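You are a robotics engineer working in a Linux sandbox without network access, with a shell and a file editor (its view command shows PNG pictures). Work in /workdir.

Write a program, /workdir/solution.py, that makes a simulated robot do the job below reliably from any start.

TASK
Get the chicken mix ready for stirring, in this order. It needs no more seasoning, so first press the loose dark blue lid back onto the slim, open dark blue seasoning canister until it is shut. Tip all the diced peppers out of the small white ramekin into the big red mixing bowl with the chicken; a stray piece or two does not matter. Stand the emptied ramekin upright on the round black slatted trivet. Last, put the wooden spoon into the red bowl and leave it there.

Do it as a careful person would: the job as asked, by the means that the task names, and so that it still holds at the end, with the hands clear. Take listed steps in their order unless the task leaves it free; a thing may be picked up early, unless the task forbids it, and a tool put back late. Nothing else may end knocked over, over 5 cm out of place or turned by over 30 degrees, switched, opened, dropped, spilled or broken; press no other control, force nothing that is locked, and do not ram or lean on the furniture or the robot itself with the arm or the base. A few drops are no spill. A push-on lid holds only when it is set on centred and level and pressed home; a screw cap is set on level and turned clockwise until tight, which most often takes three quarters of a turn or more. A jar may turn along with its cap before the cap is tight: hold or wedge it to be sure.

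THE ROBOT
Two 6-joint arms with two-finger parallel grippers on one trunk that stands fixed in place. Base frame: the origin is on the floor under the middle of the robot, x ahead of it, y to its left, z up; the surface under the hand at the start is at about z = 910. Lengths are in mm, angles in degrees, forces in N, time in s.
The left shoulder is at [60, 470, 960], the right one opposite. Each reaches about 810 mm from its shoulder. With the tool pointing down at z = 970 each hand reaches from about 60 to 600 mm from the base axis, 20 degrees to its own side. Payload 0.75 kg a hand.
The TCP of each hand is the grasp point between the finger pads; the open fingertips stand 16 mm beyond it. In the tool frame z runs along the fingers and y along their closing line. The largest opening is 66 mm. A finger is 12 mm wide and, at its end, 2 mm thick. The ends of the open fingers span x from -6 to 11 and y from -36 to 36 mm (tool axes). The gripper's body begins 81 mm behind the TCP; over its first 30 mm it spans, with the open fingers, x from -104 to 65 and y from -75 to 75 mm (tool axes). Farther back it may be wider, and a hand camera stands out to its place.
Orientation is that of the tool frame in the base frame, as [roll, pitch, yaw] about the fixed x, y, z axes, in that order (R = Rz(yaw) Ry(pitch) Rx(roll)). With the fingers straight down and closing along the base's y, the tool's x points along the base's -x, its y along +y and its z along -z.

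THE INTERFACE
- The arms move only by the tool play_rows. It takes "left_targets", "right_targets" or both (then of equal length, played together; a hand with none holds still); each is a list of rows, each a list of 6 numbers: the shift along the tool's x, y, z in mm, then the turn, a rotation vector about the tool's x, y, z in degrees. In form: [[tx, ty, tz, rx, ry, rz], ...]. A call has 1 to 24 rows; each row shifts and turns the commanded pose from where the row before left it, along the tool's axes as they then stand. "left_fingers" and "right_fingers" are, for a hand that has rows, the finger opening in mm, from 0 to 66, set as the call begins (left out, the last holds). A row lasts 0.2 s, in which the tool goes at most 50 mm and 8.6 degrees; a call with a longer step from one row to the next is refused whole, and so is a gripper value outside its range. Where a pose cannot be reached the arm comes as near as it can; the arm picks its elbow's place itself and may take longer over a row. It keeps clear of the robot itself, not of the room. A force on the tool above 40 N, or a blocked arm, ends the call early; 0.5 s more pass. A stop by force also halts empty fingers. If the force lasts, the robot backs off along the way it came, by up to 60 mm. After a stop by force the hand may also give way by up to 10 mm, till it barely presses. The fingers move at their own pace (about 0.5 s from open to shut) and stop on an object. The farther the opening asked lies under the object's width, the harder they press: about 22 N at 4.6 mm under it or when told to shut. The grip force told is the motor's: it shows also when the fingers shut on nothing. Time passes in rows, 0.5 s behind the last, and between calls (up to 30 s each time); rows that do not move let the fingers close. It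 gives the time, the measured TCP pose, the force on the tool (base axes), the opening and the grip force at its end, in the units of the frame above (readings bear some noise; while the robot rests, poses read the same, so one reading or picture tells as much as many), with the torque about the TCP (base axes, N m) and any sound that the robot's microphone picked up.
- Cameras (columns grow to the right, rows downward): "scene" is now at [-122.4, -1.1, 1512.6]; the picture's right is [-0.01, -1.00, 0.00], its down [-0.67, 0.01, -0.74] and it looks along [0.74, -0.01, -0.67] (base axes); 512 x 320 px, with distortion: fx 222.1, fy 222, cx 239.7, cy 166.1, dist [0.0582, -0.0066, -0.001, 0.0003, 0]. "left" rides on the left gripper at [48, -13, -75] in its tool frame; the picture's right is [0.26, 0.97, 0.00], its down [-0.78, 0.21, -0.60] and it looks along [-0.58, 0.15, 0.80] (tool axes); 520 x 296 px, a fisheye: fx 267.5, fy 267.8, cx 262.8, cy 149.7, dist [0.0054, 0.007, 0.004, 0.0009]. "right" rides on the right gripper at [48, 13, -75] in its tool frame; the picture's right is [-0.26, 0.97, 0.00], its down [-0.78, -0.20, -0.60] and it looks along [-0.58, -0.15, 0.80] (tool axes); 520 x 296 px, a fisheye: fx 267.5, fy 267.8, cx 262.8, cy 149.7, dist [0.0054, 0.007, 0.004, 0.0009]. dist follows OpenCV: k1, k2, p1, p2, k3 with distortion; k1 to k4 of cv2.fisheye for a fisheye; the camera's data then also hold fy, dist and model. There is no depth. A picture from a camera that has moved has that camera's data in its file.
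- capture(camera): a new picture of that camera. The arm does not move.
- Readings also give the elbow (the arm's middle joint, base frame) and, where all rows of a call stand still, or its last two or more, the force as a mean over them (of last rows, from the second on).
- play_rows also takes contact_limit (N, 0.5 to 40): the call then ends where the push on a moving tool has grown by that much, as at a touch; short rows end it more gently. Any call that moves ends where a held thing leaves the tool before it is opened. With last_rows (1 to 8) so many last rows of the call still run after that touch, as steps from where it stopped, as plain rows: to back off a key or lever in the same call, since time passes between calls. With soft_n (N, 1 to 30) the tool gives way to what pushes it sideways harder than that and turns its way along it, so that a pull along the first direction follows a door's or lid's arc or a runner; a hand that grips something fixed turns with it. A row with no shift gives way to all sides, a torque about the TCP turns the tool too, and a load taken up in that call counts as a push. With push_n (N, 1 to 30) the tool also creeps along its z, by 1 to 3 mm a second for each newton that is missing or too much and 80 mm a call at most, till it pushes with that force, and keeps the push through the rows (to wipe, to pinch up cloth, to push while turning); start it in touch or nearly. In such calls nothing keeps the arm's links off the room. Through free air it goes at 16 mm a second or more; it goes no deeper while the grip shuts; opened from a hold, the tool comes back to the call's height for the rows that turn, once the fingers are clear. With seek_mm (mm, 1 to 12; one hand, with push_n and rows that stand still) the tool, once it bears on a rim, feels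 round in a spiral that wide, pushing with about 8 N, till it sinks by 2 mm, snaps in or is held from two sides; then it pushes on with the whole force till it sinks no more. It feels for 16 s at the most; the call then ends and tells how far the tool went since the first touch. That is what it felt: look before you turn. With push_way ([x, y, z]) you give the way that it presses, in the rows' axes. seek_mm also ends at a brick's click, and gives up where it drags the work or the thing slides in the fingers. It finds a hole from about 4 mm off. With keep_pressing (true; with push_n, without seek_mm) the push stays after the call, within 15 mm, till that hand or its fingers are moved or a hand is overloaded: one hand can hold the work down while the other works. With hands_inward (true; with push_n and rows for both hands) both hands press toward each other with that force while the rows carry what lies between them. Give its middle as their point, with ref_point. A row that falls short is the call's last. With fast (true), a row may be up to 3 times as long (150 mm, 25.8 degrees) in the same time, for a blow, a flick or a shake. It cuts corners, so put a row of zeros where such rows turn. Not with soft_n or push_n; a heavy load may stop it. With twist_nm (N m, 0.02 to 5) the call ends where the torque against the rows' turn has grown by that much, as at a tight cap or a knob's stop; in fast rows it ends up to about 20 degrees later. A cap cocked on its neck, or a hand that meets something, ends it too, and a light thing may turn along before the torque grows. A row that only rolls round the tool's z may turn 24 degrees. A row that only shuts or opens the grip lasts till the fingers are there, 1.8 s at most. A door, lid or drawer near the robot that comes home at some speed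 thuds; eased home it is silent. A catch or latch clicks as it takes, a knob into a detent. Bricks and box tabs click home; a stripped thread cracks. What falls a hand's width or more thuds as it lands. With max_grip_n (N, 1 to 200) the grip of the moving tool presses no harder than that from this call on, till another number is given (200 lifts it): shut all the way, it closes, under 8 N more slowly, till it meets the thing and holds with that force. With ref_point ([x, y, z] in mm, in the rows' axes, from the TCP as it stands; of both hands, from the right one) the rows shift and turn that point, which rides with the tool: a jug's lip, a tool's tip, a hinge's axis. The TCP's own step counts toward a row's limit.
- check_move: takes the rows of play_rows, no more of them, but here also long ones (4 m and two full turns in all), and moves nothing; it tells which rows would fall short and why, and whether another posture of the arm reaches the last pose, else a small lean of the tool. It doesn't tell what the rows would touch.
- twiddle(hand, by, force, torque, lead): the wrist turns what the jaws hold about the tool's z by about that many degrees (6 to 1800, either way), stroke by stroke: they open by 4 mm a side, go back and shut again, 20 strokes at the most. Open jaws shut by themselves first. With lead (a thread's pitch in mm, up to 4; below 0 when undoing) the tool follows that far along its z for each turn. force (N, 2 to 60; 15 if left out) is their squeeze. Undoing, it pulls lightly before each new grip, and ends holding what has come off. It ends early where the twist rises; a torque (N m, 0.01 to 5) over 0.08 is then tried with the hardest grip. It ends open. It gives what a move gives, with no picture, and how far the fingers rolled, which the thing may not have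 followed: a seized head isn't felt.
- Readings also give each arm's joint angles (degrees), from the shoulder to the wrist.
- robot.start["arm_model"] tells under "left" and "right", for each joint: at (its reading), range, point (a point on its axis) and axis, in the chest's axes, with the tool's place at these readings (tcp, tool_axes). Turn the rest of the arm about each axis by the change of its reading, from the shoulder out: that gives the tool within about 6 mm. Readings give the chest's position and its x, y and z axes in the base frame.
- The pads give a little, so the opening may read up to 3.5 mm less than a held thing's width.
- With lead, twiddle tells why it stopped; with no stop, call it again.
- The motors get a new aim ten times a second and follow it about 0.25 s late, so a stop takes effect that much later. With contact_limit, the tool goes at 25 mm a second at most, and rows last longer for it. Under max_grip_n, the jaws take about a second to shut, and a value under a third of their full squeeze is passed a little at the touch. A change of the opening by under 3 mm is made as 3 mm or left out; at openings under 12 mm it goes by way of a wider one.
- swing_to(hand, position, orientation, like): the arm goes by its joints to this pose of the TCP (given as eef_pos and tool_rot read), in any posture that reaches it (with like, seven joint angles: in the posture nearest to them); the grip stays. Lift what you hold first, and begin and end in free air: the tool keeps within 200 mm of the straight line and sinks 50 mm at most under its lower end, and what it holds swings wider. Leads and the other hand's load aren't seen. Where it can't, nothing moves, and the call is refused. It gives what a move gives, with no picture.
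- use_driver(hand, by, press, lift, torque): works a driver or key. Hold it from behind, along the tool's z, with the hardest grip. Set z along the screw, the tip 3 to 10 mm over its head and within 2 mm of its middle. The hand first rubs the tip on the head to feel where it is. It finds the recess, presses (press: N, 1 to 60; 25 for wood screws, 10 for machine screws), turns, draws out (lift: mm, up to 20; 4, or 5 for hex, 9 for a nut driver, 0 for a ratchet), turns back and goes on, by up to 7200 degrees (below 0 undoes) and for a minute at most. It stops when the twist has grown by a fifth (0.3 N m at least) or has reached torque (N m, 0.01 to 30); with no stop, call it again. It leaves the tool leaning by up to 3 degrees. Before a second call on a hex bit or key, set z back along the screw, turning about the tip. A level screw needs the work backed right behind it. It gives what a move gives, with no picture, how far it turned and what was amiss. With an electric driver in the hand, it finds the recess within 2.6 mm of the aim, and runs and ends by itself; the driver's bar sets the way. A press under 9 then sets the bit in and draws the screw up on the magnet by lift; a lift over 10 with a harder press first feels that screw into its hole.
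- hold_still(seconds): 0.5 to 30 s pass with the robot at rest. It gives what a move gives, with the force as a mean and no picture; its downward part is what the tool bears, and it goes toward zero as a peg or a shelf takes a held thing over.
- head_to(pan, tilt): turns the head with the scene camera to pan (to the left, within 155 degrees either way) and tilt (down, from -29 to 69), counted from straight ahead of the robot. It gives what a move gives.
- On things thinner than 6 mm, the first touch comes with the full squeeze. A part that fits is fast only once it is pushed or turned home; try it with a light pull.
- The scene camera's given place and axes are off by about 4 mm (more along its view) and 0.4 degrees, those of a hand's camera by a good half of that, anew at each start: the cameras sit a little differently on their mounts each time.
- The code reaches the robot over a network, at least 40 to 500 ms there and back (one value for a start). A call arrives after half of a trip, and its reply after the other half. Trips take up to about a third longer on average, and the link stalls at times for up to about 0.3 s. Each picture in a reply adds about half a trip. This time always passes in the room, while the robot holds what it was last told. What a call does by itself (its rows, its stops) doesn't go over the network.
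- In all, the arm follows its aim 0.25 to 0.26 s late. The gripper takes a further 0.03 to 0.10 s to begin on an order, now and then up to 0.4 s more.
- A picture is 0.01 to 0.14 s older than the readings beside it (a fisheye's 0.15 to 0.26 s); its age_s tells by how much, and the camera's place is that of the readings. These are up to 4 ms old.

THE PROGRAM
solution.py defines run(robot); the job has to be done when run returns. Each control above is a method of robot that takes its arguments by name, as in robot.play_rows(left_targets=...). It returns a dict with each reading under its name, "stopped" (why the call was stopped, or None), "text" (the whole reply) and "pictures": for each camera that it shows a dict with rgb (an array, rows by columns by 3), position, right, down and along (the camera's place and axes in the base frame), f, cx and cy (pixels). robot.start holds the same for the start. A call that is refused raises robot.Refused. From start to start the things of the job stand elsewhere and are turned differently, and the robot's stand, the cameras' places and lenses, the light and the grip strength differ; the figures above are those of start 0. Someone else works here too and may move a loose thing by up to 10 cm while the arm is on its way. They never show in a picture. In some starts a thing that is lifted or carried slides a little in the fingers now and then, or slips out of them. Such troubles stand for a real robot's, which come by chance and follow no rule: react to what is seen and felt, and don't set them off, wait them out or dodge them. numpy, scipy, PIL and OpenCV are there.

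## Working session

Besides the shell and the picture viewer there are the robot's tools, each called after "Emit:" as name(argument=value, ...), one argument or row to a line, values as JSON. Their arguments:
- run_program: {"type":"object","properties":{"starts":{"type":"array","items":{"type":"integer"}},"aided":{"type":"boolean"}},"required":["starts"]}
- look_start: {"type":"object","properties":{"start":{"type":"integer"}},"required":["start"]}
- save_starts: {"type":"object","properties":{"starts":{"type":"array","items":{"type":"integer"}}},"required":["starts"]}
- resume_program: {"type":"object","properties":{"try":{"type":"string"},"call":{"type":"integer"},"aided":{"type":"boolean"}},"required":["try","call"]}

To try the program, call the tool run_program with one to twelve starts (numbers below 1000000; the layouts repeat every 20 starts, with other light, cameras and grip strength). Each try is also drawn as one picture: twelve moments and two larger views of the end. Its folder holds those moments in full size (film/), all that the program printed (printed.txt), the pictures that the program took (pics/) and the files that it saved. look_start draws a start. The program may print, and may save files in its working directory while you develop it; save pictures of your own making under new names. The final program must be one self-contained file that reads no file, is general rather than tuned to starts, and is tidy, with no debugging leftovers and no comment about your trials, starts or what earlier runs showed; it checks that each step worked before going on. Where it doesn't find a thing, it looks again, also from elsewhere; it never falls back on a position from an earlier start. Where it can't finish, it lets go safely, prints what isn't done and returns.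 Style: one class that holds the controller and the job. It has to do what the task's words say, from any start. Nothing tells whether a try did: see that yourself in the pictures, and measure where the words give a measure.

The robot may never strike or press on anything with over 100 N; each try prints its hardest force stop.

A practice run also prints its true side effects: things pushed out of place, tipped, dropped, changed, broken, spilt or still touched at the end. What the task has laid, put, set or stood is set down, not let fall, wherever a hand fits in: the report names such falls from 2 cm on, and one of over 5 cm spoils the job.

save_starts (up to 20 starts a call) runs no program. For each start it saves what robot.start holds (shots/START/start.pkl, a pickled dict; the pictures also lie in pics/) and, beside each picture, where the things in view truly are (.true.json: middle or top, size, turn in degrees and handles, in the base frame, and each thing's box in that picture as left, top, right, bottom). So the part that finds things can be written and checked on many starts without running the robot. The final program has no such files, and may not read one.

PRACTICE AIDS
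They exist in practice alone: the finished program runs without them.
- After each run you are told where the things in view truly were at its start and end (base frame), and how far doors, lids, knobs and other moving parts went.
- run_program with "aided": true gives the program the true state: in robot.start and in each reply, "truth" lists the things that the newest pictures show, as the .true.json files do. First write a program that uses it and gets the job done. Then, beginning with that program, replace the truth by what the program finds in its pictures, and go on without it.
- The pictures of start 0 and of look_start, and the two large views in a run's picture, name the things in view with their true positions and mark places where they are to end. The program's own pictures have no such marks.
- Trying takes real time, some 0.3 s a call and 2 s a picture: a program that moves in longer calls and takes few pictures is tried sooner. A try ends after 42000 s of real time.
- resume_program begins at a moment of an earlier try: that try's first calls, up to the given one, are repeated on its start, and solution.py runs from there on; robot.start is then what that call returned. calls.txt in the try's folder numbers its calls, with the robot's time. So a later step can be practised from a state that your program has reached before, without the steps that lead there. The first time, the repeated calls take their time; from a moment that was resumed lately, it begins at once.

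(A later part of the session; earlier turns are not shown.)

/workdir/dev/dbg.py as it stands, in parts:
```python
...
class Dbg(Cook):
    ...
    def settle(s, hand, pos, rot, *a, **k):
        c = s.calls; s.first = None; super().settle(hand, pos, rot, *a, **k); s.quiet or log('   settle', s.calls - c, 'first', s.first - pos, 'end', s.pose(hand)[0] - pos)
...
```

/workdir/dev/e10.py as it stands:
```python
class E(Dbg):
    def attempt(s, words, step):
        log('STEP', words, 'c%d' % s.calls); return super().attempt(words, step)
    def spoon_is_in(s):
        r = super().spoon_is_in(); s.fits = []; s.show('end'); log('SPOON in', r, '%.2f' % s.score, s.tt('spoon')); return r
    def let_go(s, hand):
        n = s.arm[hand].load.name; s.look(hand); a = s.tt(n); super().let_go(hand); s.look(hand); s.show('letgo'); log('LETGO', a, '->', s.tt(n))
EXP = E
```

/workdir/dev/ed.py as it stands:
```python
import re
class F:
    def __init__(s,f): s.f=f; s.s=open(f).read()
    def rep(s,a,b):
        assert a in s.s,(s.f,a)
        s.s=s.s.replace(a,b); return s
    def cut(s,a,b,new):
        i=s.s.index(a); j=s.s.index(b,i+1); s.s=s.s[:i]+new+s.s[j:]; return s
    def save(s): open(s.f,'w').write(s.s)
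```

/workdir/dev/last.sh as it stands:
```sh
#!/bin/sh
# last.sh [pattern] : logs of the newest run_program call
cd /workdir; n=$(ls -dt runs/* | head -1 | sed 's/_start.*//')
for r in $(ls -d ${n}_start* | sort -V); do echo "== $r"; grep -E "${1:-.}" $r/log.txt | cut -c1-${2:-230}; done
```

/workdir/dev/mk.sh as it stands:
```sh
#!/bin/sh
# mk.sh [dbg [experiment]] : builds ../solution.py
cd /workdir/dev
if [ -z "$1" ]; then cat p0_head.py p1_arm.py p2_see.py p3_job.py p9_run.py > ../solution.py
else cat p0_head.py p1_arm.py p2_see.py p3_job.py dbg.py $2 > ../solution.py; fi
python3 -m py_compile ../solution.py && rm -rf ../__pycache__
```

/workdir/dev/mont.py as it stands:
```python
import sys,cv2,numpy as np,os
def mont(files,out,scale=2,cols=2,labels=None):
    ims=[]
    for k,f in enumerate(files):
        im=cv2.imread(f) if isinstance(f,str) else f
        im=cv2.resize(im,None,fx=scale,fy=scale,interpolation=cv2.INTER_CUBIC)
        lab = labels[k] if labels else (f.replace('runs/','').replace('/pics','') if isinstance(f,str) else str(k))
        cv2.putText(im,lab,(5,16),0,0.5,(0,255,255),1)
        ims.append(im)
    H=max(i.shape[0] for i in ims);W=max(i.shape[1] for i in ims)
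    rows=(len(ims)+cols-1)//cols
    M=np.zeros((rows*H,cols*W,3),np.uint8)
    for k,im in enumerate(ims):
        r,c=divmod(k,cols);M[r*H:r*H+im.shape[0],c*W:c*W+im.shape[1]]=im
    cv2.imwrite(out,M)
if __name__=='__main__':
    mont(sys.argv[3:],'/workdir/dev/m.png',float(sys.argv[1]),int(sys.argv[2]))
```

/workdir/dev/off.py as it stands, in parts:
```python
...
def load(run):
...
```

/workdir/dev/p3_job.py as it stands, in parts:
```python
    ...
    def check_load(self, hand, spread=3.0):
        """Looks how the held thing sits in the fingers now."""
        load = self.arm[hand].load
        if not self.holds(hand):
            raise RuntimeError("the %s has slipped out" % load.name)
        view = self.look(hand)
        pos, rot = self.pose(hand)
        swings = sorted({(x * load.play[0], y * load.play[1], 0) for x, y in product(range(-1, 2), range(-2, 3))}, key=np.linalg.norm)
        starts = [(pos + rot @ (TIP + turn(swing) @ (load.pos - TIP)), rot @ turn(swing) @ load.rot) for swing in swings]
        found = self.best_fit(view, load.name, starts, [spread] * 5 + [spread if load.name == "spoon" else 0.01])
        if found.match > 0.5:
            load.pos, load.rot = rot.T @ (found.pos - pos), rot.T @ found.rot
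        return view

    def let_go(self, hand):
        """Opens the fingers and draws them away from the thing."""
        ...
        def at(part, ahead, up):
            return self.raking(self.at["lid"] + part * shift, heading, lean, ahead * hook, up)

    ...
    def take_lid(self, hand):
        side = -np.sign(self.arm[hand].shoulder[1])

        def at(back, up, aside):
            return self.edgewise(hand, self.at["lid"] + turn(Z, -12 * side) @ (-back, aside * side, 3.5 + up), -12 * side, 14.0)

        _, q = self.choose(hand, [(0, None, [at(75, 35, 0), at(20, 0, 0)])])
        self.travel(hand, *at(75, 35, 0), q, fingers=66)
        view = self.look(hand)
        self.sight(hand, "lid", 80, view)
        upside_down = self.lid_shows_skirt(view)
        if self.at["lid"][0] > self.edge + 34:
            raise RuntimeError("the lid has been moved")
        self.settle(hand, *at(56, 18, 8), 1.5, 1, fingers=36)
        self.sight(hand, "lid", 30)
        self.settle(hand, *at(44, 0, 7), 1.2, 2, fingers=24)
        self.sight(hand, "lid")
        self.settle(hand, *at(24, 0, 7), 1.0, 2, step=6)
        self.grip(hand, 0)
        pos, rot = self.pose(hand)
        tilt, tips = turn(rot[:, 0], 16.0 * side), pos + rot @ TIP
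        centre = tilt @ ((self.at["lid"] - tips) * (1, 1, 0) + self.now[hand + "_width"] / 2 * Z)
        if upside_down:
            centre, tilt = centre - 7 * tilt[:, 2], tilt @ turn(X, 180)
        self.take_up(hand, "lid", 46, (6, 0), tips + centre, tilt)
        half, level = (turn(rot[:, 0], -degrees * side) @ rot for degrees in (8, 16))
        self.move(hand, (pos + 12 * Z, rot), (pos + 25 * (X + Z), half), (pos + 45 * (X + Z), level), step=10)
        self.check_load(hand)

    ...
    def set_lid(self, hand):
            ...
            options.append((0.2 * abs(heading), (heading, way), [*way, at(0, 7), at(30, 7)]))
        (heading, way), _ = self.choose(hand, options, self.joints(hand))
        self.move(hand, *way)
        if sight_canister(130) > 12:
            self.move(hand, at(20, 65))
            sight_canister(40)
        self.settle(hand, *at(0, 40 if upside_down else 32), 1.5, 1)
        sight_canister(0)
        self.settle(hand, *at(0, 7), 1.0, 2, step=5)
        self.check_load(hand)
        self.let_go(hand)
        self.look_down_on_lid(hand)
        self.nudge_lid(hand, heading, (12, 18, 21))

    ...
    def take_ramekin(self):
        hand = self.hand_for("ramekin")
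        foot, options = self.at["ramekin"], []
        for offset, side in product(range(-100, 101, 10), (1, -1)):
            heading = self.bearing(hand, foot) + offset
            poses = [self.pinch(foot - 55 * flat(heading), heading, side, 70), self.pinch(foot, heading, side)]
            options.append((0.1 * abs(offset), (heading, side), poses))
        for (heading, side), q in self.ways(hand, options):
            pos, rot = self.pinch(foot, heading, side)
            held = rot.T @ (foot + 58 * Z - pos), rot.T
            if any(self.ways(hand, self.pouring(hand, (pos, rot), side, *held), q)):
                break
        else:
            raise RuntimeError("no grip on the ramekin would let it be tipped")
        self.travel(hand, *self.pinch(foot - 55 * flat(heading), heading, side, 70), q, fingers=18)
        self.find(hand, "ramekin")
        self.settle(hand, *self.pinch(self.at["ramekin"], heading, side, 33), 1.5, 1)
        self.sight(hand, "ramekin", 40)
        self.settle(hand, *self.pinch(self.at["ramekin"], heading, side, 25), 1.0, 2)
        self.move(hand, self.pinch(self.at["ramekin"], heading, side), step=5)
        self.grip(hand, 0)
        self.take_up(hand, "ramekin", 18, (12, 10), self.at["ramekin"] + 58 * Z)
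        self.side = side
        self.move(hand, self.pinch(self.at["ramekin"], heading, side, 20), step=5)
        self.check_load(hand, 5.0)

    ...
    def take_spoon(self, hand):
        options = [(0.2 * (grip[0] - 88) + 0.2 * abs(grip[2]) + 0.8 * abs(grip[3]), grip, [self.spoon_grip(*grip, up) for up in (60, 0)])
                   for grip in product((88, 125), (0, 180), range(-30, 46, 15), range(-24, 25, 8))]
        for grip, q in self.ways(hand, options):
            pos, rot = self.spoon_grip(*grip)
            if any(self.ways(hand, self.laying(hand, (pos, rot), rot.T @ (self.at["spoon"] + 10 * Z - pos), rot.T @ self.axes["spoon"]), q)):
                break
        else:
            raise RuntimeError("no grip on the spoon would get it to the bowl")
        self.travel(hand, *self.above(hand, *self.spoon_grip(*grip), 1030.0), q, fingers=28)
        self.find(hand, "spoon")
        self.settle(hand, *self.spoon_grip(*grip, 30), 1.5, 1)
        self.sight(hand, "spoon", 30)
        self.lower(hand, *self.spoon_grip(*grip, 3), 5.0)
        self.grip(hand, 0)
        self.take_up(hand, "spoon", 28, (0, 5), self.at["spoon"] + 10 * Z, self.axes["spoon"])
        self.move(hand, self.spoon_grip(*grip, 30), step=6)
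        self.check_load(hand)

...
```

```bash
cd /workdir; grep -E "load v.* spoon|lower|choose" runs/055_start16/log.txt runs/055_start15/log.txt -h | tail -22 | cut -c1-210; python3 dev/mont.py 0.55 2 $(ls runs/055_start16/d*_held.jpg | tail -2) $(ls runs/055_start15/d*_held.jpg | tail -2) $(ls runs/055_start15/d*_letgo.jpg | tail -1) $(ls runs/052_start2/d*_held.jpg | tail -1)
```

```text
 choose  [ 4. 32. 41. 14. 98. 97.]
 load v46 spoon [-86.9  -1.2  -4.4] tilt [  0.  -19.2] at [ 440.   -81.8 1045.7] w 9.9 g 33.0 match 0.48/10 | true spoon [430.0, 31.0, 1084.0] tilt 17 yaw -88.0 
 lower 11 calls, end [ 2.3  0.1 -2.6] 18/-0.2/6 14/1.4/-2 12/2.7/7 9/0.4/7 6/0.8/9 3/3.5/9 0/2.7/10 -3/1.7/12 -6/3.5/5 -9/6.0/12 -3/-0.0/10
 choose (1, array([-86.3,  49.1,   0. ]), np.float64(-53.64192096503575), 0) [26. 17. 82.  0. 82. 80.]
 choose (1, array([-20. ,  36.9,   0. ]), np.float64(-61.54335600717382), 0) [38.  7. 95.  0. 78. 99.]
 choose  [  89.   16.  125.  -73.   86. -129.]
 choose  [  75.   24.  124.  -94.   90. -121.]
 choose 257.6217737796135 [ 25.  20.  60.  17.  86. 129.]
 choose  [  41.   13.   72.  -10.   83. -139.]
 choose 256.7890169339745 [ 25.  21.  58.  17.  87. 129.]
 choose 40 [ 28.   0.  98.  10.  48. -17.]
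 choose -40 [ 51.  31.  53. -35.  95.  87.]
 choose  [32. 25. 54.  0. 86. -0.]
 choose  [ 10.  -6. 102.  22.  46. 147.]
 choose  [ 33.  25.  56.  20.  59. 151.]
 lower 8 calls, end [1.8 0.1 0.3] 16/-2.0/6 12/-2.8/5 6/-2.0/5 3/-0.5/5 0/0.6/10 -3/3.5/13 -6/6.3/16 0/-0.2/-2
 lower 5 calls, end [0.1 0.8 1.7] 9/-1.4/6 5/-2.8/4 -1/2.0/5 -4/4.9/9 1/0.6/2
 load v42 spoon [ 73.9   5.3 -42.4] tilt [0.9 9.2] at [ 633.  -350.7  955.7] w 10.1 g 30.0 match 0.63/10 | true spoon [640.0, -245.0, 944.0] tilt 2 yaw -90.0 
 load v43 spoon [ 79.3   2.8 -35.6] tilt [0.8 6.7] at [ 638.8 -353.1 1067.7] w 10.1 g 29.9 match 0.66/10 | true spoon [640.0, -246.0, 1062.0] tilt 2 yaw -90.0 
 choose  [ 12.  37.  39.  25.  76. -84.]
 load v46 spoon [ 74.6   3.1 -41.8] tilt [  0.3 -15.3] at [ 497.4   20.1 1045.2] w 10.1 g 29.7 match 0.61/10 | true spoon [487.0, 119.0, 1071.0] tilt 23 yaw -84.0 
 lower 6 calls, end [ 2.  -0.4  5.4] 18/-3.5/-1 14/-4.5/1 7/1.9/4 4/2.2/4 1/3.9/-2 4/1.0/-5
```

View /workdir/dev/m.png

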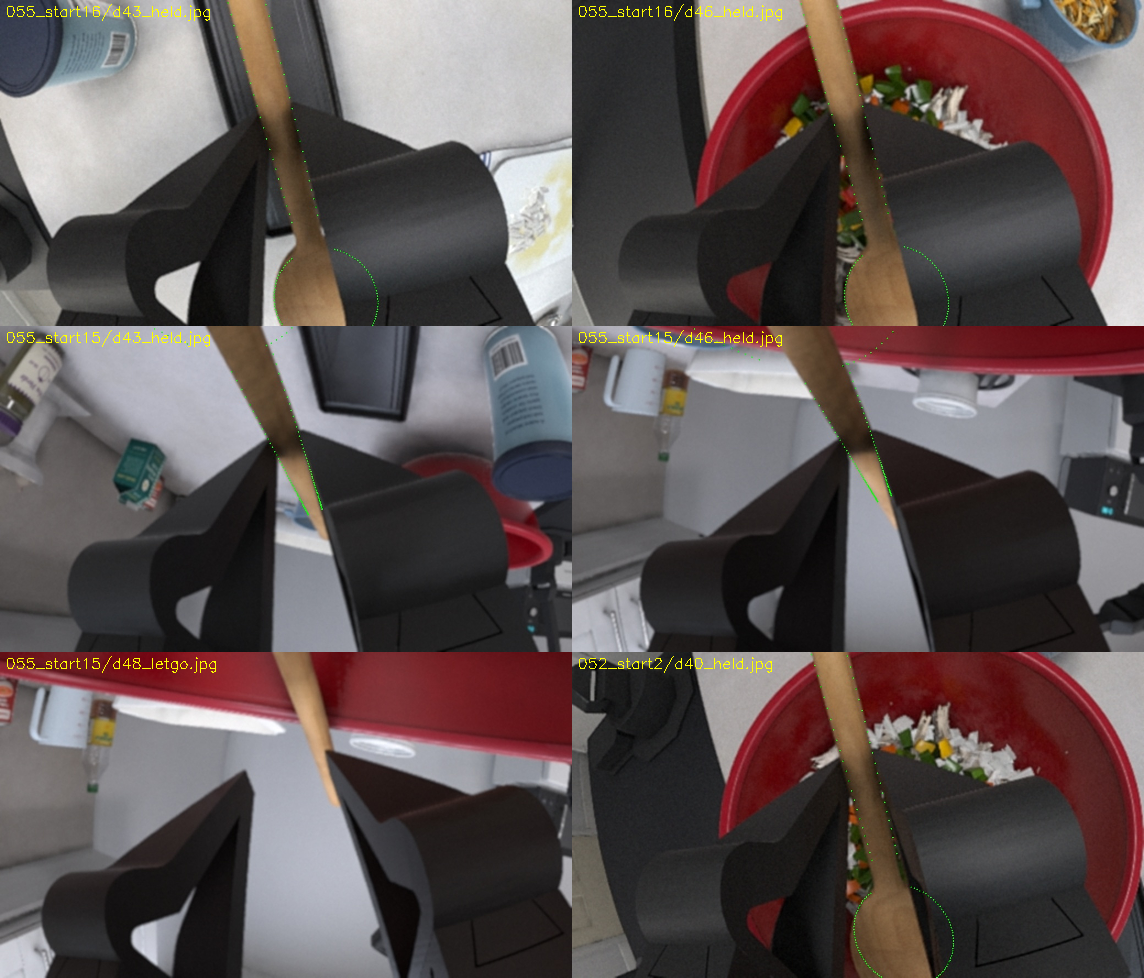

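```bash
cd /workdir/dev; python3 - <<'EOF'
from ed import *
F('p3_job.py').rep('''for x, y in product(range(-1, 2), range(-2, 3))}''','''for x, y in product(range(-2, 3), repeat=2)}''').rep('"lid", 46, (6, 0),','"lid", 46, (8, 0),').rep('"ramekin", 18, (12, 10),','"ramekin", 18, (9, 10),').rep('"spoon", 28, (0, 5),','"spoon", 28, (0, 7),').rep('''            load.pos, load.rot = rot.T @ (found.pos - pos), rot.T @ found.rot
''','''            load.pos, load.rot = rot.T @ (found.pos - pos), rot.T @ found.rot
        elif load.name == "lid":
            raise RuntimeError("the lid hangs askew in the fingers")
''').rep('''        self.settle(hand, *at(0, 7), 1.0, 2, step=5)
        self.check_load(hand)
''','''        self.settle(hand, *at(0, 7), 1.0, 2, step=5)
''').save()
EOF
./mk.sh dbg e10.py
```

```text
(no output)
```

Emit:
run_program(
  starts=[10,11,12,13,14,17,18,19,26,27,20,22],
  aided=true,
)

```text
start 10: the program ran to its end; ended at 352 s after 230 calls; force stops 0; side effects: none; picture: runs/056_start10/film.png
truly, at the start (base frame, mm): seasoning canister middle [400.0, -280.0, 965.0], turned -90.0 degrees; ramekin middle [360.0, 190.0, 939.0], turned -90.0 degrees; mixing bowl middle [400.0, -50.0, 966.0], turned -90.0 degrees; trivet middle [340.0, 360.0, 919.0], turned -90.0 degrees; wooden spoon middle [537.0, -345.0, 922.0], turned -89.0 degrees; canister lid middle [340.0, -380.0, 914.0], turned -90.0 degrees; spoon rest middle [537.0, -335.0, 917.0], turned -89.0 degrees; top worktop unit drawer middle [458.0, 370.0, 780.0], slid to 0.0 (shut 0.0, open 475.0)
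truly, at the end (base frame, mm): seasoning canister middle [396.0, -284.0, 965.0], turned -89.0 degrees; ramekin middle [343.0, 359.0, 957.0], turned -129.0 degrees; mixing bowl middle [400.0, -50.0, 966.0], turned -90.0 degrees; trivet middle [340.0, 360.0, 919.0], turned -90.0 degrees; wooden spoon middle [397.0, 28.0, 1011.0], turned -91.0 degrees; canister lid middle [396.0, -284.0, 1018.0], turned -86.0 degrees; spoon rest middle [537.0, -335.0, 917.0], turned -89.0 degrees; top worktop unit drawer middle [458.0, 370.0, 780.0], slid to 0.0 (shut 0.0, open 475.0)
truly, parts that move: top worktop unit drawer slides from 0 (shut) to 475 (open) mm: 0 at the start, 0 to 0 on the way, 0 at the end; right pan cupboard door turns from 0 (shut) to 108 (open) degrees: 0 at the start, 0 to 0 on the way, 0 at the end; left pan cupboard door turns from 0 (shut) to 108 (open) degrees: 0 at the start, 0 to 0 on the way, 0 at the end; second worktop unit drawer slides from 0 (shut) to 475 (open) mm: 0 at the start, 0 to 0 on the way, 0 at the end
could not shut the canister: the lid hangs askew in the fingers
done

start 11: the simulator could not run this start; take another

start 12: the program ran to its end; ended at 397 s after 233 calls; force stops 0; side effects: none; picture: runs/056_start12/film.png
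truly, at the start (base frame, mm): seasoning canister middle [400.0, -280.0, 965.0], turned -90.0 degrees; ramekin middle [360.0, 190.0, 939.0], turned -90.0 degrees; mixing bowl middle [400.0, -50.0, 966.0], turned -90.0 degrees; trivet middle [340.0, 360.0, 919.0], turned -90.0 degrees; wooden spoon middle [537.0, -345.0, 922.0], turned -89.0 degrees; canister lid middle [340.0, -380.0, 914.0], turned -90.0 degrees; spoon rest middle [537.0, -335.0, 917.0], turned -89.0 degrees; top worktop unit drawer middle [458.0, 370.0, 780.0], slid to 0.0 (shut 0.0, open 475.0)
truly, at the end (base frame, mm): seasoning canister middle [402.0, -283.0, 965.0], turned -86.0 degrees; ramekin middle [349.0, 358.0, 957.0], turned -118.0 degrees; mixing bowl middle [400.0, -50.0, 966.0], turned -90.0 degrees; trivet middle [340.0, 360.0, 919.0], turned -90.0 degrees; wooden spoon middle [400.0, 34.0, 1012.0], turned -91.0 degrees; canister lid middle [402.0, -283.0, 1018.0], turned -66.0 degrees; spoon rest middle [537.0, -335.0, 917.0], turned -89.0 degrees; top worktop unit drawer middle [458.0, 370.0, 780.0], slid to 0.0 (shut 0.0, open 475.0)
truly, parts that move: top worktop unit drawer slides from 0 (shut) to 475 (open) mm: 0 at the start, 0 to 0 on the way, 0 at the end; right pan cupboard door turns from 0 (shut) to 108 (open) degrees: 0 at the start, 0 to 0 on the way, 0 at the end; left pan cupboard door turns from 0 (shut) to 108 (open) degrees: 0 at the start, 0 to 0 on the way, 0 at the end; second worktop unit drawer slides from 0 (shut) to 475 (open) mm: 0 at the start, 0 to 0 on the way, 0 at the end
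could not shut the canister: the lid hangs askew in the fingers
done

start 13: the program ran to its end; ended at 334 s after 197 calls; force stops 0; side effects: none; picture: runs/056_start13/film.png
truly, at the start (base frame, mm): seasoning canister middle [400.0, -280.0, 965.0], turned -90.0 degrees; ramekin middle [360.0, 190.0, 939.0], turned -90.0 degrees; mixing bowl middle [400.0, -50.0, 966.0], turned -90.0 degrees; trivet middle [340.0, 360.0, 919.0], turned -90.0 degrees; wooden spoon middle [537.0, -345.0, 922.0], turned -89.0 degrees; canister lid middle [340.0, -380.0, 914.0], turned -90.0 degrees; spoon rest middle [537.0, -335.0, 917.0], turned -89.0 degrees; top worktop unit drawer middle [458.0, 370.0, 780.0], slid to 0.0 (shut 0.0, open 475.0); chip bowl middle [580.0, -750.0, 953.0], turned -90.0 degrees
truly, at the end (base frame, mm): seasoning canister middle [400.0, -280.0, 965.0], turned -89.0 degrees; ramekin middle [334.0, 365.0, 957.0], turned -131.0 degrees; mixing bowl middle [400.0, -50.0, 966.0], turned -90.0 degrees; trivet middle [340.0, 360.0, 919.0], turned -90.0 degrees; wooden spoon middle [399.0, 28.0, 1009.0], turned -92.0 degrees; canister lid middle [400.0, -280.0, 1018.0], turned -80.0 degrees; spoon rest middle [537.0, -335.0, 917.0], turned -89.0 degrees; top worktop unit drawer middle [458.0, 370.0, 780.0], slid to 0.0 (shut 0.0, open 475.0)
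truly, parts that move: top worktop unit drawer slides from 0 (shut) to 475 (open) mm: 0 at the start, 0 to 0 on the way, 0 at the end; right pan cupboard door turns from 0 (shut) to 108 (open) degrees: 0 at the start, 0 to 0 on the way, 0 at the end; left pan cupboard door turns from 0 (shut) to 108 (open) degrees: 0 at the start, 0 to 0 on the way, 0 at the end; second worktop unit drawer slides from 0 (shut) to 475 (open) mm: 0 at the start, 0 to 0 on the way, 0 at the end
could not put the spoon into the bowl: stopped in row 7 (right hand): the held thing left the tool; the commanded pose is now the measured one
done

start 14: the program ran to its end; ended at 116 s after 97 calls; force stops 0; side effects: none; picture: runs/056_start14/film.png
truly, at the start (base frame, mm): seasoning canister middle [400.0, -330.0, 965.0], turned -90.0 degrees; ramekin middle [360.0, 140.0, 939.0], turned -90.0 degrees; mixing bowl middle [400.0, -100.0, 966.0], turned -90.0 degrees; trivet middle [340.0, 310.0, 919.0], turned -90.0 degrees; wooden spoon middle [537.0, -395.0, 922.0], turned -89.0 degrees; canister lid middle [340.0, -430.0, 914.0], turned -90.0 degrees; spoon rest middle [537.0, -385.0, 917.0], turned -89.0 degrees; top worktop unit drawer middle [458.0, 320.0, 780.0], slid to 0.0 (shut 0.0, open 475.0)
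truly, at the end (base frame, mm): seasoning canister middle [407.0, -333.0, 965.0], turned -87.0 degrees; ramekin middle [360.0, 140.0, 939.0], turned -90.0 degrees; mixing bowl middle [400.0, -100.0, 966.0], turned -90.0 degrees; trivet middle [340.0, 310.0, 919.0], turned -90.0 degrees; wooden spoon middle [537.0, -395.0, 922.0], turned -89.0 degrees; spoon rest middle [537.0, -385.0, 917.0], turned -89.0 degrees; canister lid middle [406.0, -237.0, 914.0], turned 13.0 degrees; top worktop unit drawer middle [458.0, 320.0, 780.0], slid to 0.0 (shut 0.0, open 475.0)
truly, parts that move: top worktop unit drawer slides from 0 (shut) to 475 (open) mm: 0 at the start, 0 to 0 on the way, 0 at the end; right pan cupboard door turns from 0 (shut) to 108 (open) degrees: 0 at the start, 0 to 0 on the way, 0 at the end; left pan cupboard door turns from 0 (shut) to 108 (open) degrees: 0 at the start, 0 to 0 on the way, 0 at the end
could not shut the canister: the lid is not on the canister
could not shut the canister: the left hand has no way to get there
could not shut the canister: the left hand has no way to get there
could not shut the canister: the left hand has no way to get there
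not done: shut the canister; tip the peppers into the bowl; stand the ramekin on the trivet; put the spoon into the bowl

start 17: the program ran to its end; ended at 399 s after 255 calls; force stops 3, the hardest at 40 N; side effects: none; picture: runs/056_start17/film.png
truly, at the start (base frame, mm): seasoning canister middle [450.0, -330.0, 965.0], turned -90.0 degrees; ramekin middle [410.0, 140.0, 939.0], turned -90.0 degrees; mixing bowl middle [450.0, -100.0, 966.0], turned -90.0 degrees; trivet middle [390.0, 310.0, 919.0], turned -90.0 degrees; wooden spoon middle [587.0, -395.0, 922.0], turned -89.0 degrees; canister lid middle [390.0, -430.0, 914.0], turned -90.0 degrees; spoon rest middle [587.0, -385.0, 917.0], turned -89.0 degrees
truly, at the end (base frame, mm): seasoning canister middle [454.0, -332.0, 965.0], turned -88.0 degrees; ramekin middle [391.0, 305.0, 957.0], turned -90.0 degrees; mixing bowl middle [450.0, -100.0, 966.0], turned -90.0 degrees; trivet middle [390.0, 310.0, 919.0], turned -90.0 degrees; wooden spoon middle [443.0, -19.0, 1011.0], turned -89.0 degrees; canister lid middle [454.0, -332.0, 1018.0], turned -109.0 degrees; spoon rest middle [586.0, -385.0, 917.0], turned -89.0 degrees
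truly, parts that move: right pan cupboard door turns from 0 (shut) to 108 (open) degrees: 0 at the start, 0 to 0 on the way, 0 at the end; left pan cupboard door turns from 0 (shut) to 108 (open) degrees: 0 at the start, 0 to 0 on the way, 0 at the end; top worktop unit drawer slides from 0 (shut) to 475 (open) mm: 0 at the start, 0 to 0 on the way, 0 at the end; second worktop unit drawer slides from 0 (shut) to 475 (open) mm: 0 at the start, 0 to 0 on the way, 0 at the end
could not tip the peppers into the bowl: stopped in row 15 (left hand): the force on the tool passed its limit at 40 N (the readings are from after the stop); the commanded pose is now the measured one
while clearing the left hand: stopped in row 3 (left hand): the force on the tool passed its limit at 40 N (the readings are from after the stop); the commanded pose is now the measured one
could not tip the peppers into the bowl: stopped in row 15 (left hand): the force on the tool passed its limit at 40 N (the readings are from after the stop); the commanded pose is now the measured one
done

start 18: the program ran to its end; ended at 307 s after 201 calls; force stops 0; side effects: none; picture: runs/056_start18/film.png
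truly, at the start (base frame, mm): seasoning canister middle [400.0, -280.0, 965.0], turned -90.0 degrees; ramekin middle [360.0, 190.0, 939.0], turned -90.0 degrees; mixing bowl middle [400.0, -50.0, 966.0], turned -90.0 degrees; trivet middle [340.0, 360.0, 919.0], turned -90.0 degrees; wooden spoon middle [537.0, -345.0, 922.0], turned -89.0 degrees; canister lid middle [340.0, -380.0, 914.0], turned -90.0 degrees; spoon rest middle [537.0, -335.0, 917.0], turned -89.0 degrees; top worktop unit drawer middle [458.0, 370.0, 780.0], slid to 0.0 (shut 0.0, open 475.0)
truly, at the end (base frame, mm): seasoning canister middle [402.0, -282.0, 965.0], turned -87.0 degrees; ramekin middle [343.0, 366.0, 957.0], turned -132.0 degrees; mixing bowl middle [400.0, -50.0, 966.0], turned -90.0 degrees; trivet middle [340.0, 360.0, 919.0], turned -90.0 degrees; wooden spoon middle [401.0, 29.0, 1010.0], turned -90.0 degrees; canister lid middle [402.0, -282.0, 1018.0], turned -67.0 degrees; spoon rest middle [537.0, -335.0, 917.0], turned -89.0 degrees; top worktop unit drawer middle [458.0, 370.0, 780.0], slid to 0.0 (shut 0.0, open 475.0)
truly, parts that move: top worktop unit drawer slides from 0 (shut) to 475 (open) mm: 0 at the start, 0 to 0 on the way, 0 at the end; right pan cupboard door turns from 0 (shut) to 108 (open) degrees: 0 at the start, 0 to 0 on the way, 0 at the end; left pan cupboard door turns from 0 (shut) to 108 (open) degrees: 0 at the start, 0 to 0 on the way, 0 at the end; second worktop unit drawer slides from 0 (shut) to 475 (open) mm: 0 at the start, 0 to 0 on the way, 0 at the end
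done

start 19: the simulator could not run this start; take another

start 26: the program ran to its end; ended at 140 s after 114 calls; force stops 1, the hardest at 40 N; side effects: none; picture: runs/056_start26/film.png
truly, at the start (base frame, mm): seasoning canister middle [400.0, -280.0, 965.0], turned -90.0 degrees; ramekin middle [360.0, 190.0, 939.0], turned -90.0 degrees; mixing bowl middle [400.0, -50.0, 966.0], turned -90.0 degrees; trivet middle [340.0, 360.0, 919.0], turned -90.0 degrees; wooden spoon middle [537.0, -345.0, 922.0], turned -89.0 degrees; canister lid middle [340.0, -380.0, 914.0], turned -90.0 degrees; spoon rest middle [537.0, -335.0, 917.0], turned -89.0 degrees; top worktop unit drawer middle [458.0, 370.0, 780.0], slid to 0.0 (shut 0.0, open 475.0)
truly, at the end (base frame, mm): seasoning canister middle [400.0, -280.0, 965.0], turned -90.0 degrees; ramekin middle [360.0, 190.0, 939.0], turned -90.0 degrees; mixing bowl middle [400.0, -50.0, 966.0], turned -90.0 degrees; trivet middle [340.0, 360.0, 919.0], turned -90.0 degrees; wooden spoon middle [537.0, -345.0, 922.0], turned -89.0 degrees; canister lid middle [240.0, -231.0, 914.0], turned -87.0 degrees; spoon rest middle [537.0, -335.0, 917.0], turned -89.0 degrees; top worktop unit drawer middle [458.0, 370.0, 780.0], slid to 0.0 (shut 0.0, open 475.0); chip bowl middle [580.0, -750.0, 953.0], turned -90.0 degrees
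truly, parts that move: top worktop unit drawer slides from 0 (shut) to 475 (open) mm: 0 at the start, 0 to 0 on the way, 0 at the end; right pan cupboard door turns from 0 (shut) to 108 (open) degrees: 0 at the start, 0 to 0 on the way, 0 at the end; left pan cupboard door turns from 0 (shut) to 108 (open) degrees: 0 at the start, 0 to 0 on the way, 0 at the end
could not shut the canister: stopped in row 17 (right hand): the force on the tool passed its limit at 40 N (the readings are from after the stop); the commanded pose is now the measured one
could not shut the canister: the canister can't be made out
could not shut the canister: the lid hangs askew in the fingers
could not shut the canister: the canister can't be made out
not done: shut the canister; tip the peppers into the bowl; stand the ramekin on the trivet; put the spoon into the bowl

start 27: the program did not end by itself; ended at 206 s after 159 calls; force stops 0; side effects: wooden spoon is still touched; picture: runs/056_start27/film.png
truly, at the start (base frame, mm): seasoning canister middle [400.0, -280.0, 965.0], turned -90.0 degrees; ramekin middle [360.0, 190.0, 939.0], turned -90.0 degrees; mixing bowl middle [400.0, -50.0, 966.0], turned -90.0 degrees; trivet middle [340.0, 360.0, 919.0], turned -90.0 degrees; wooden spoon middle [537.0, -345.0, 922.0], turned -89.0 degrees; canister lid middle [340.0, -380.0, 914.0], turned -90.0 degrees; spoon rest middle [537.0, -335.0, 917.0], turned -89.0 degrees; top worktop unit drawer middle [458.0, 370.0, 780.0], slid to 0.0 (shut 0.0, open 475.0)
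truly, at the end (base frame, mm): seasoning canister middle [400.0, -280.0, 965.0], turned -90.0 degrees; ramekin middle [343.0, 372.0, 957.0], turned -149.0 degrees; mixing bowl middle [400.0, -50.0, 966.0], turned -90.0 degrees; trivet middle [340.0, 360.0, 919.0], turned -90.0 degrees; wooden spoon middle [404.0, 38.0, 1026.0], turned -92.0 degrees; cheese bowl middle [600.0, 110.0, 946.0], turned -90.0 degrees; canister lid middle [400.0, -280.0, 1018.0], turned -76.0 degrees; silicone spatula middle [655.0, 245.0, 916.0], turned 3.0 degrees; spoon rest middle [537.0, -335.0, 917.0], turned -89.0 degrees; top worktop unit drawer middle [458.0, 370.0, 780.0], slid to 0.0 (shut 0.0, open 475.0)
truly, parts that move: top worktop unit drawer slides from 0 (shut) to 475 (open) mm: 0 at the start, 0 to 0 on the way, 0 at the end; right pan cupboard door turns from 0 (shut) to 108 (open) degrees: 0 at the start, 0 to 0 on the way, 0 at the end; left pan cupboard door turns from 0 (shut) to 108 (open) degrees: 0 at the start, 0 to 0 on the way, 0 at the end; second worktop unit drawer slides from 0 (shut) to 475 (open) mm: 0 at the start, 0 to 0 on the way, 0 at the end

start 20: the program ran to its end; ended at 630 s after 379 calls; force stops 0; side effects: seasoning can/cap on the floor; picture: runs/056_start20/film.png
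truly, at the start (base frame, mm): seasoning canister middle [400.0, -280.0, 965.0], turned -90.0 degrees; ramekin middle [360.0, 190.0, 939.0], turned -90.0 degrees; mixing bowl middle [400.0, -50.0, 966.0], turned -90.0 degrees; trivet middle [340.0, 360.0, 919.0], turned -90.0 degrees; wooden spoon middle [537.0, -345.0, 922.0], turned -89.0 degrees; canister lid middle [340.0, -380.0, 914.0], turned -90.0 degrees; spoon rest middle [537.0, -335.0, 917.0], turned -89.0 degrees; top worktop unit drawer middle [458.0, 370.0, 780.0], slid to 0.0 (shut 0.0, open 475.0)
truly, at the end (base frame, mm): seasoning canister middle [401.0, -282.0, 965.0], turned -88.0 degrees; ramekin middle [360.0, 190.0, 939.0], turned -90.0 degrees; mixing bowl middle [400.0, -50.0, 966.0], turned -90.0 degrees; trivet middle [340.0, 360.0, 919.0], turned -90.0 degrees; wooden spoon middle [537.0, -345.0, 922.0], turned -89.0 degrees; spoon rest middle [537.0, -335.0, 917.0], turned -89.0 degrees; top worktop unit drawer middle [458.0, 370.0, 780.0], slid to 0.0 (shut 0.0, open 475.0)
truly, parts that move: top worktop unit drawer slides from 0 (shut) to 475 (open) mm: 0 at the start, 0 to 0 on the way, 0 at the end; right pan cupboard door turns from 0 (shut) to 108 (open) degrees: 0 at the start, 0 to 0 on the way, 0 at the end; left pan cupboard door turns from 0 (shut) to 108 (open) degrees: 0 at the start, 0 to 0 on the way, 0 at the end
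could not shut the canister: the lid has not snapped home
could not shut the canister: the lid hangs askew in the fingers
could not shut the canister: can't see the lid
could not shut the canister: can't see the lid
not done: shut the canister; tip the peppers into the bowl; stand the ramekin on the trivet; put the spoon into the bowl

start 22: the program ran to its end; ended at 585 s after 336 calls; force stops 5, the hardest at 40 N; side effects: wooden spoon was let fall 5 cm into its place; picture: runs/056_start22/film.png
truly, at the start (base frame, mm): seasoning canister middle [400.0, -180.0, 965.0], turned -90.0 degrees; ramekin middle [360.0, 290.0, 939.0], turned -90.0 degrees; mixing bowl middle [400.0, 50.0, 966.0], turned -90.0 degrees; trivet middle [340.0, 460.0, 919.0], turned -90.0 degrees; wooden spoon middle [537.0, -245.0, 922.0], turned -89.0 degrees; canister lid middle [340.0, -280.0, 914.0], turned -90.0 degrees; chip bowl middle [580.0, -650.0, 953.0], turned -90.0 degrees; top worktop unit drawer middle [458.0, 470.0, 780.0], slid to 0.0 (shut 0.0, open 475.0); spoon rest middle [537.0, -235.0, 917.0], turned -89.0 degrees
truly, at the end (base frame, mm): seasoning canister middle [397.0, -174.0, 965.0], turned -96.0 degrees; ramekin middle [346.0, 461.0, 957.0], turned -87.0 degrees; mixing bowl middle [400.0, 50.0, 966.0], turned -90.0 degrees; trivet middle [340.0, 460.0, 919.0], turned -90.0 degrees; wooden spoon middle [539.0, -235.0, 922.0], turned -86.0 degrees; canister lid middle [397.0, -174.0, 1018.0], turned -74.0 degrees; chip bowl middle [580.0, -650.0, 953.0], turned -90.0 degrees; top worktop unit drawer middle [458.0, 470.0, 780.0], slid to 0.0 (shut 0.0, open 475.0); spoon rest middle [541.0, -232.0, 917.0], turned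 -89.0 degrees
truly, parts that move: top worktop unit drawer slides from 0 (shut) to 475 (open) mm: 0 at the start, 0 to 0 on the way, 0 at the end; right pan cupboard door turns from 0 (shut) to 108 (open) degrees: 0 at the start, 0 to 0 on the way, 0 at the end; second worktop unit drawer slides from 0 (shut) to 475 (open) mm: 0 at the start, 0 to 0 on the way, 0 at the end
could not tip the peppers into the bowl: stopped in row 6 (left hand): the held thing left the tool; the commanded pose is now the measured one
could not put the spoon into the bowl: stopped in row 2 (right hand): the force on the tool passed its limit at 40 N (the readings are from after the stop); the commanded pose is now the measured one
while clearing the right hand: stopped in row 3 (right hand): the force on the tool passed its limit at 40 N (the readings are from after the stop); the commanded pose is now the measured one
could not put the spoon into the bowl: stopped in row 1 (right hand): the force on the tool passed its limit at 40 N (the readings are from after the stop); the commanded pose is now the measured one
while clearing the right hand: stopped in row 3 (right hand): the force on the tool passed its limit at 40 N (the readings are from after the stop); the commanded pose is now the measured one
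could not put the spoon into the bowl: stopped in row 1 (right hand): the force on the tool passed its limit at 40 N (the readings are from after the stop); the commanded pose is now the measured one
could not put the spoon into the bowl: stopped in row 6 (right hand): the held thing left the tool; the commanded pose is now the measured one
not done: put the spoon into the bowl
```

```bash
cd /workdir/dev; ./last.sh 'LID high [0-9]|STOP|PRINT|Error|upside down True|move.* True' 170
```

```text
== runs/056_start10
PRINT could not shut the canister: the lid hangs askew in the fingers
LID high 195.0
PRINT done
== runs/056_start11
PRINT could not shut the canister: the lid hangs askew in the fingers
== runs/056_start12
PRINT could not shut the canister: the lid hangs askew in the fingers
LID high 200.0
PRINT done
== runs/056_start13
   STOP 147 play_rows stopped in row 7 (right hand): the held thing left the tool; the commanded pose is now the
PRINT could not put the spoon into the bowl: stopped in row 7 (right hand): the held thing left the tool; the commanded pose is now the measured one
PRINT done
== runs/056_start14
PRINT could not shut the canister: the lid is not on the canister
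PRINT could not shut the canister: the left hand has no way to get there
PRINT could not shut the canister: the left hand has no way to get there
PRINT could not shut the canister: the left hand has no way to get there
PRINT not done: shut the canister; tip the peppers into the bowl; stand the ramekin on the trivet; put the spoon into the bowl
== runs/056_start17
LID high 125.0
   STOP 128 play_rows stopped in row 15 (left hand): the force on the tool passed its limit at 40 N (the reading
PRINT could not tip the peppers into the bowl: stopped in row 15 (left hand): the force on the tool passed its limit at 40 N (the readings are from after the stop); the c
   STOP 130 play_rows stopped in row 3 (left hand): the force on the tool passed its limit at 40 N (the readings
PRINT while clearing the left hand: stopped in row 3 (left hand): the force on the tool passed its limit at 40 N (the readings are from after the stop); the commanded pos
   STOP 159 play_rows stopped in row 15 (left hand): the force on the tool passed its limit at 40 N (the reading
PRINT could not tip the peppers into the bowl: stopped in row 15 (left hand): the force on the tool passed its limit at 40 N (the readings are from after the stop); the c
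PRINT done
== runs/056_start18
LID high 235.0
PRINT done
== runs/056_start19
LID high 265.0
== runs/056_start20
LID high 215.0
PRINT could not shut the canister: the lid has not snapped home
 upside down True
PRINT could not shut the canister: the lid hangs askew in the fingers
PRINT could not shut the canister: can't see the lid
PRINT could not shut the canister: can't see the lid
PRINT not done: shut the canister; tip the peppers into the bowl; stand the ramekin on the trivet; put the spoon into the bowl
== runs/056_start22
LID high 170.0
LID high 45.0
   STOP 144 play_rows stopped in row 6 (left hand): the held thing left the tool; the commanded pose is now the 
PRINT could not tip the peppers into the bowl: stopped in row 6 (left hand): the held thing left the tool; the commanded pose is now the measured one
   STOP 225 play_rows stopped in row 2 (right hand): the force on the tool passed its limit at 40 N (the reading
PRINT could not put the spoon into the bowl: stopped in row 2 (right hand): the force on the tool passed its limit at 40 N (the readings are from after the stop); the com
   STOP 226 play_rows stopped in row 3 (right hand): the force on the tool passed its limit at 40 N (the reading
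PRINT while clearing the right hand: stopped in row 3 (right hand): the force on the tool passed its limit at 40 N (the readings are from after the stop); the commanded p
   STOP 262 play_rows stopped in row 1 (right hand): the force on the tool passed its limit at 40 N (the reading
PRINT could not put the spoon into the bowl: stopped in row 1 (right hand): the force on the tool passed its limit at 40 N (the readings are from after the stop); the com
   STOP 263 play_rows stopped in row 3 (right hand): the force on the tool passed its limit at 40 N (the reading
PRINT while clearing the right hand: stopped in row 3 (right hand): the force on the tool passed its limit at 40 N (the readings are from after the stop); the commanded p
   STOP 299 play_rows stopped in row 1 (right hand): the force on the tool passed its limit at 40 N (the reading
PRINT could not put the spoon into the bowl: stopped in row 1 (right hand): the force on the tool passed its limit at 40 N (the readings are from after the stop); the com
   STOP 329 play_rows stopped in row 6 (right hand): the held thing left the tool; the commanded pose is now the
PRINT could not put the spoon into the bowl: stopped in row 6 (right hand): the held thing left the tool; the commanded pose is now the measured one
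PRINT not done: put the spoon into the bowl
== runs/056_start26
   STOP 8 play_rows stopped in row 17 (right hand): the force on the tool passed its limit at 40 N (the readin
PRINT could not shut the canister: stopped in row 17 (right hand): the force on the tool passed its limit at 40 N (the readings are from after the stop); the commanded po
PRINT could not shut the canister: the canister can't be made out
PRINT could not shut the canister: the lid hangs askew in the fingers
PRINT could not shut the canister: the canister can't be made out
PRINT not done: shut the canister; tip the peppers into the bowl; stand the ramekin on the trivet; put the spoon into the bowl
== runs/056_start27
```

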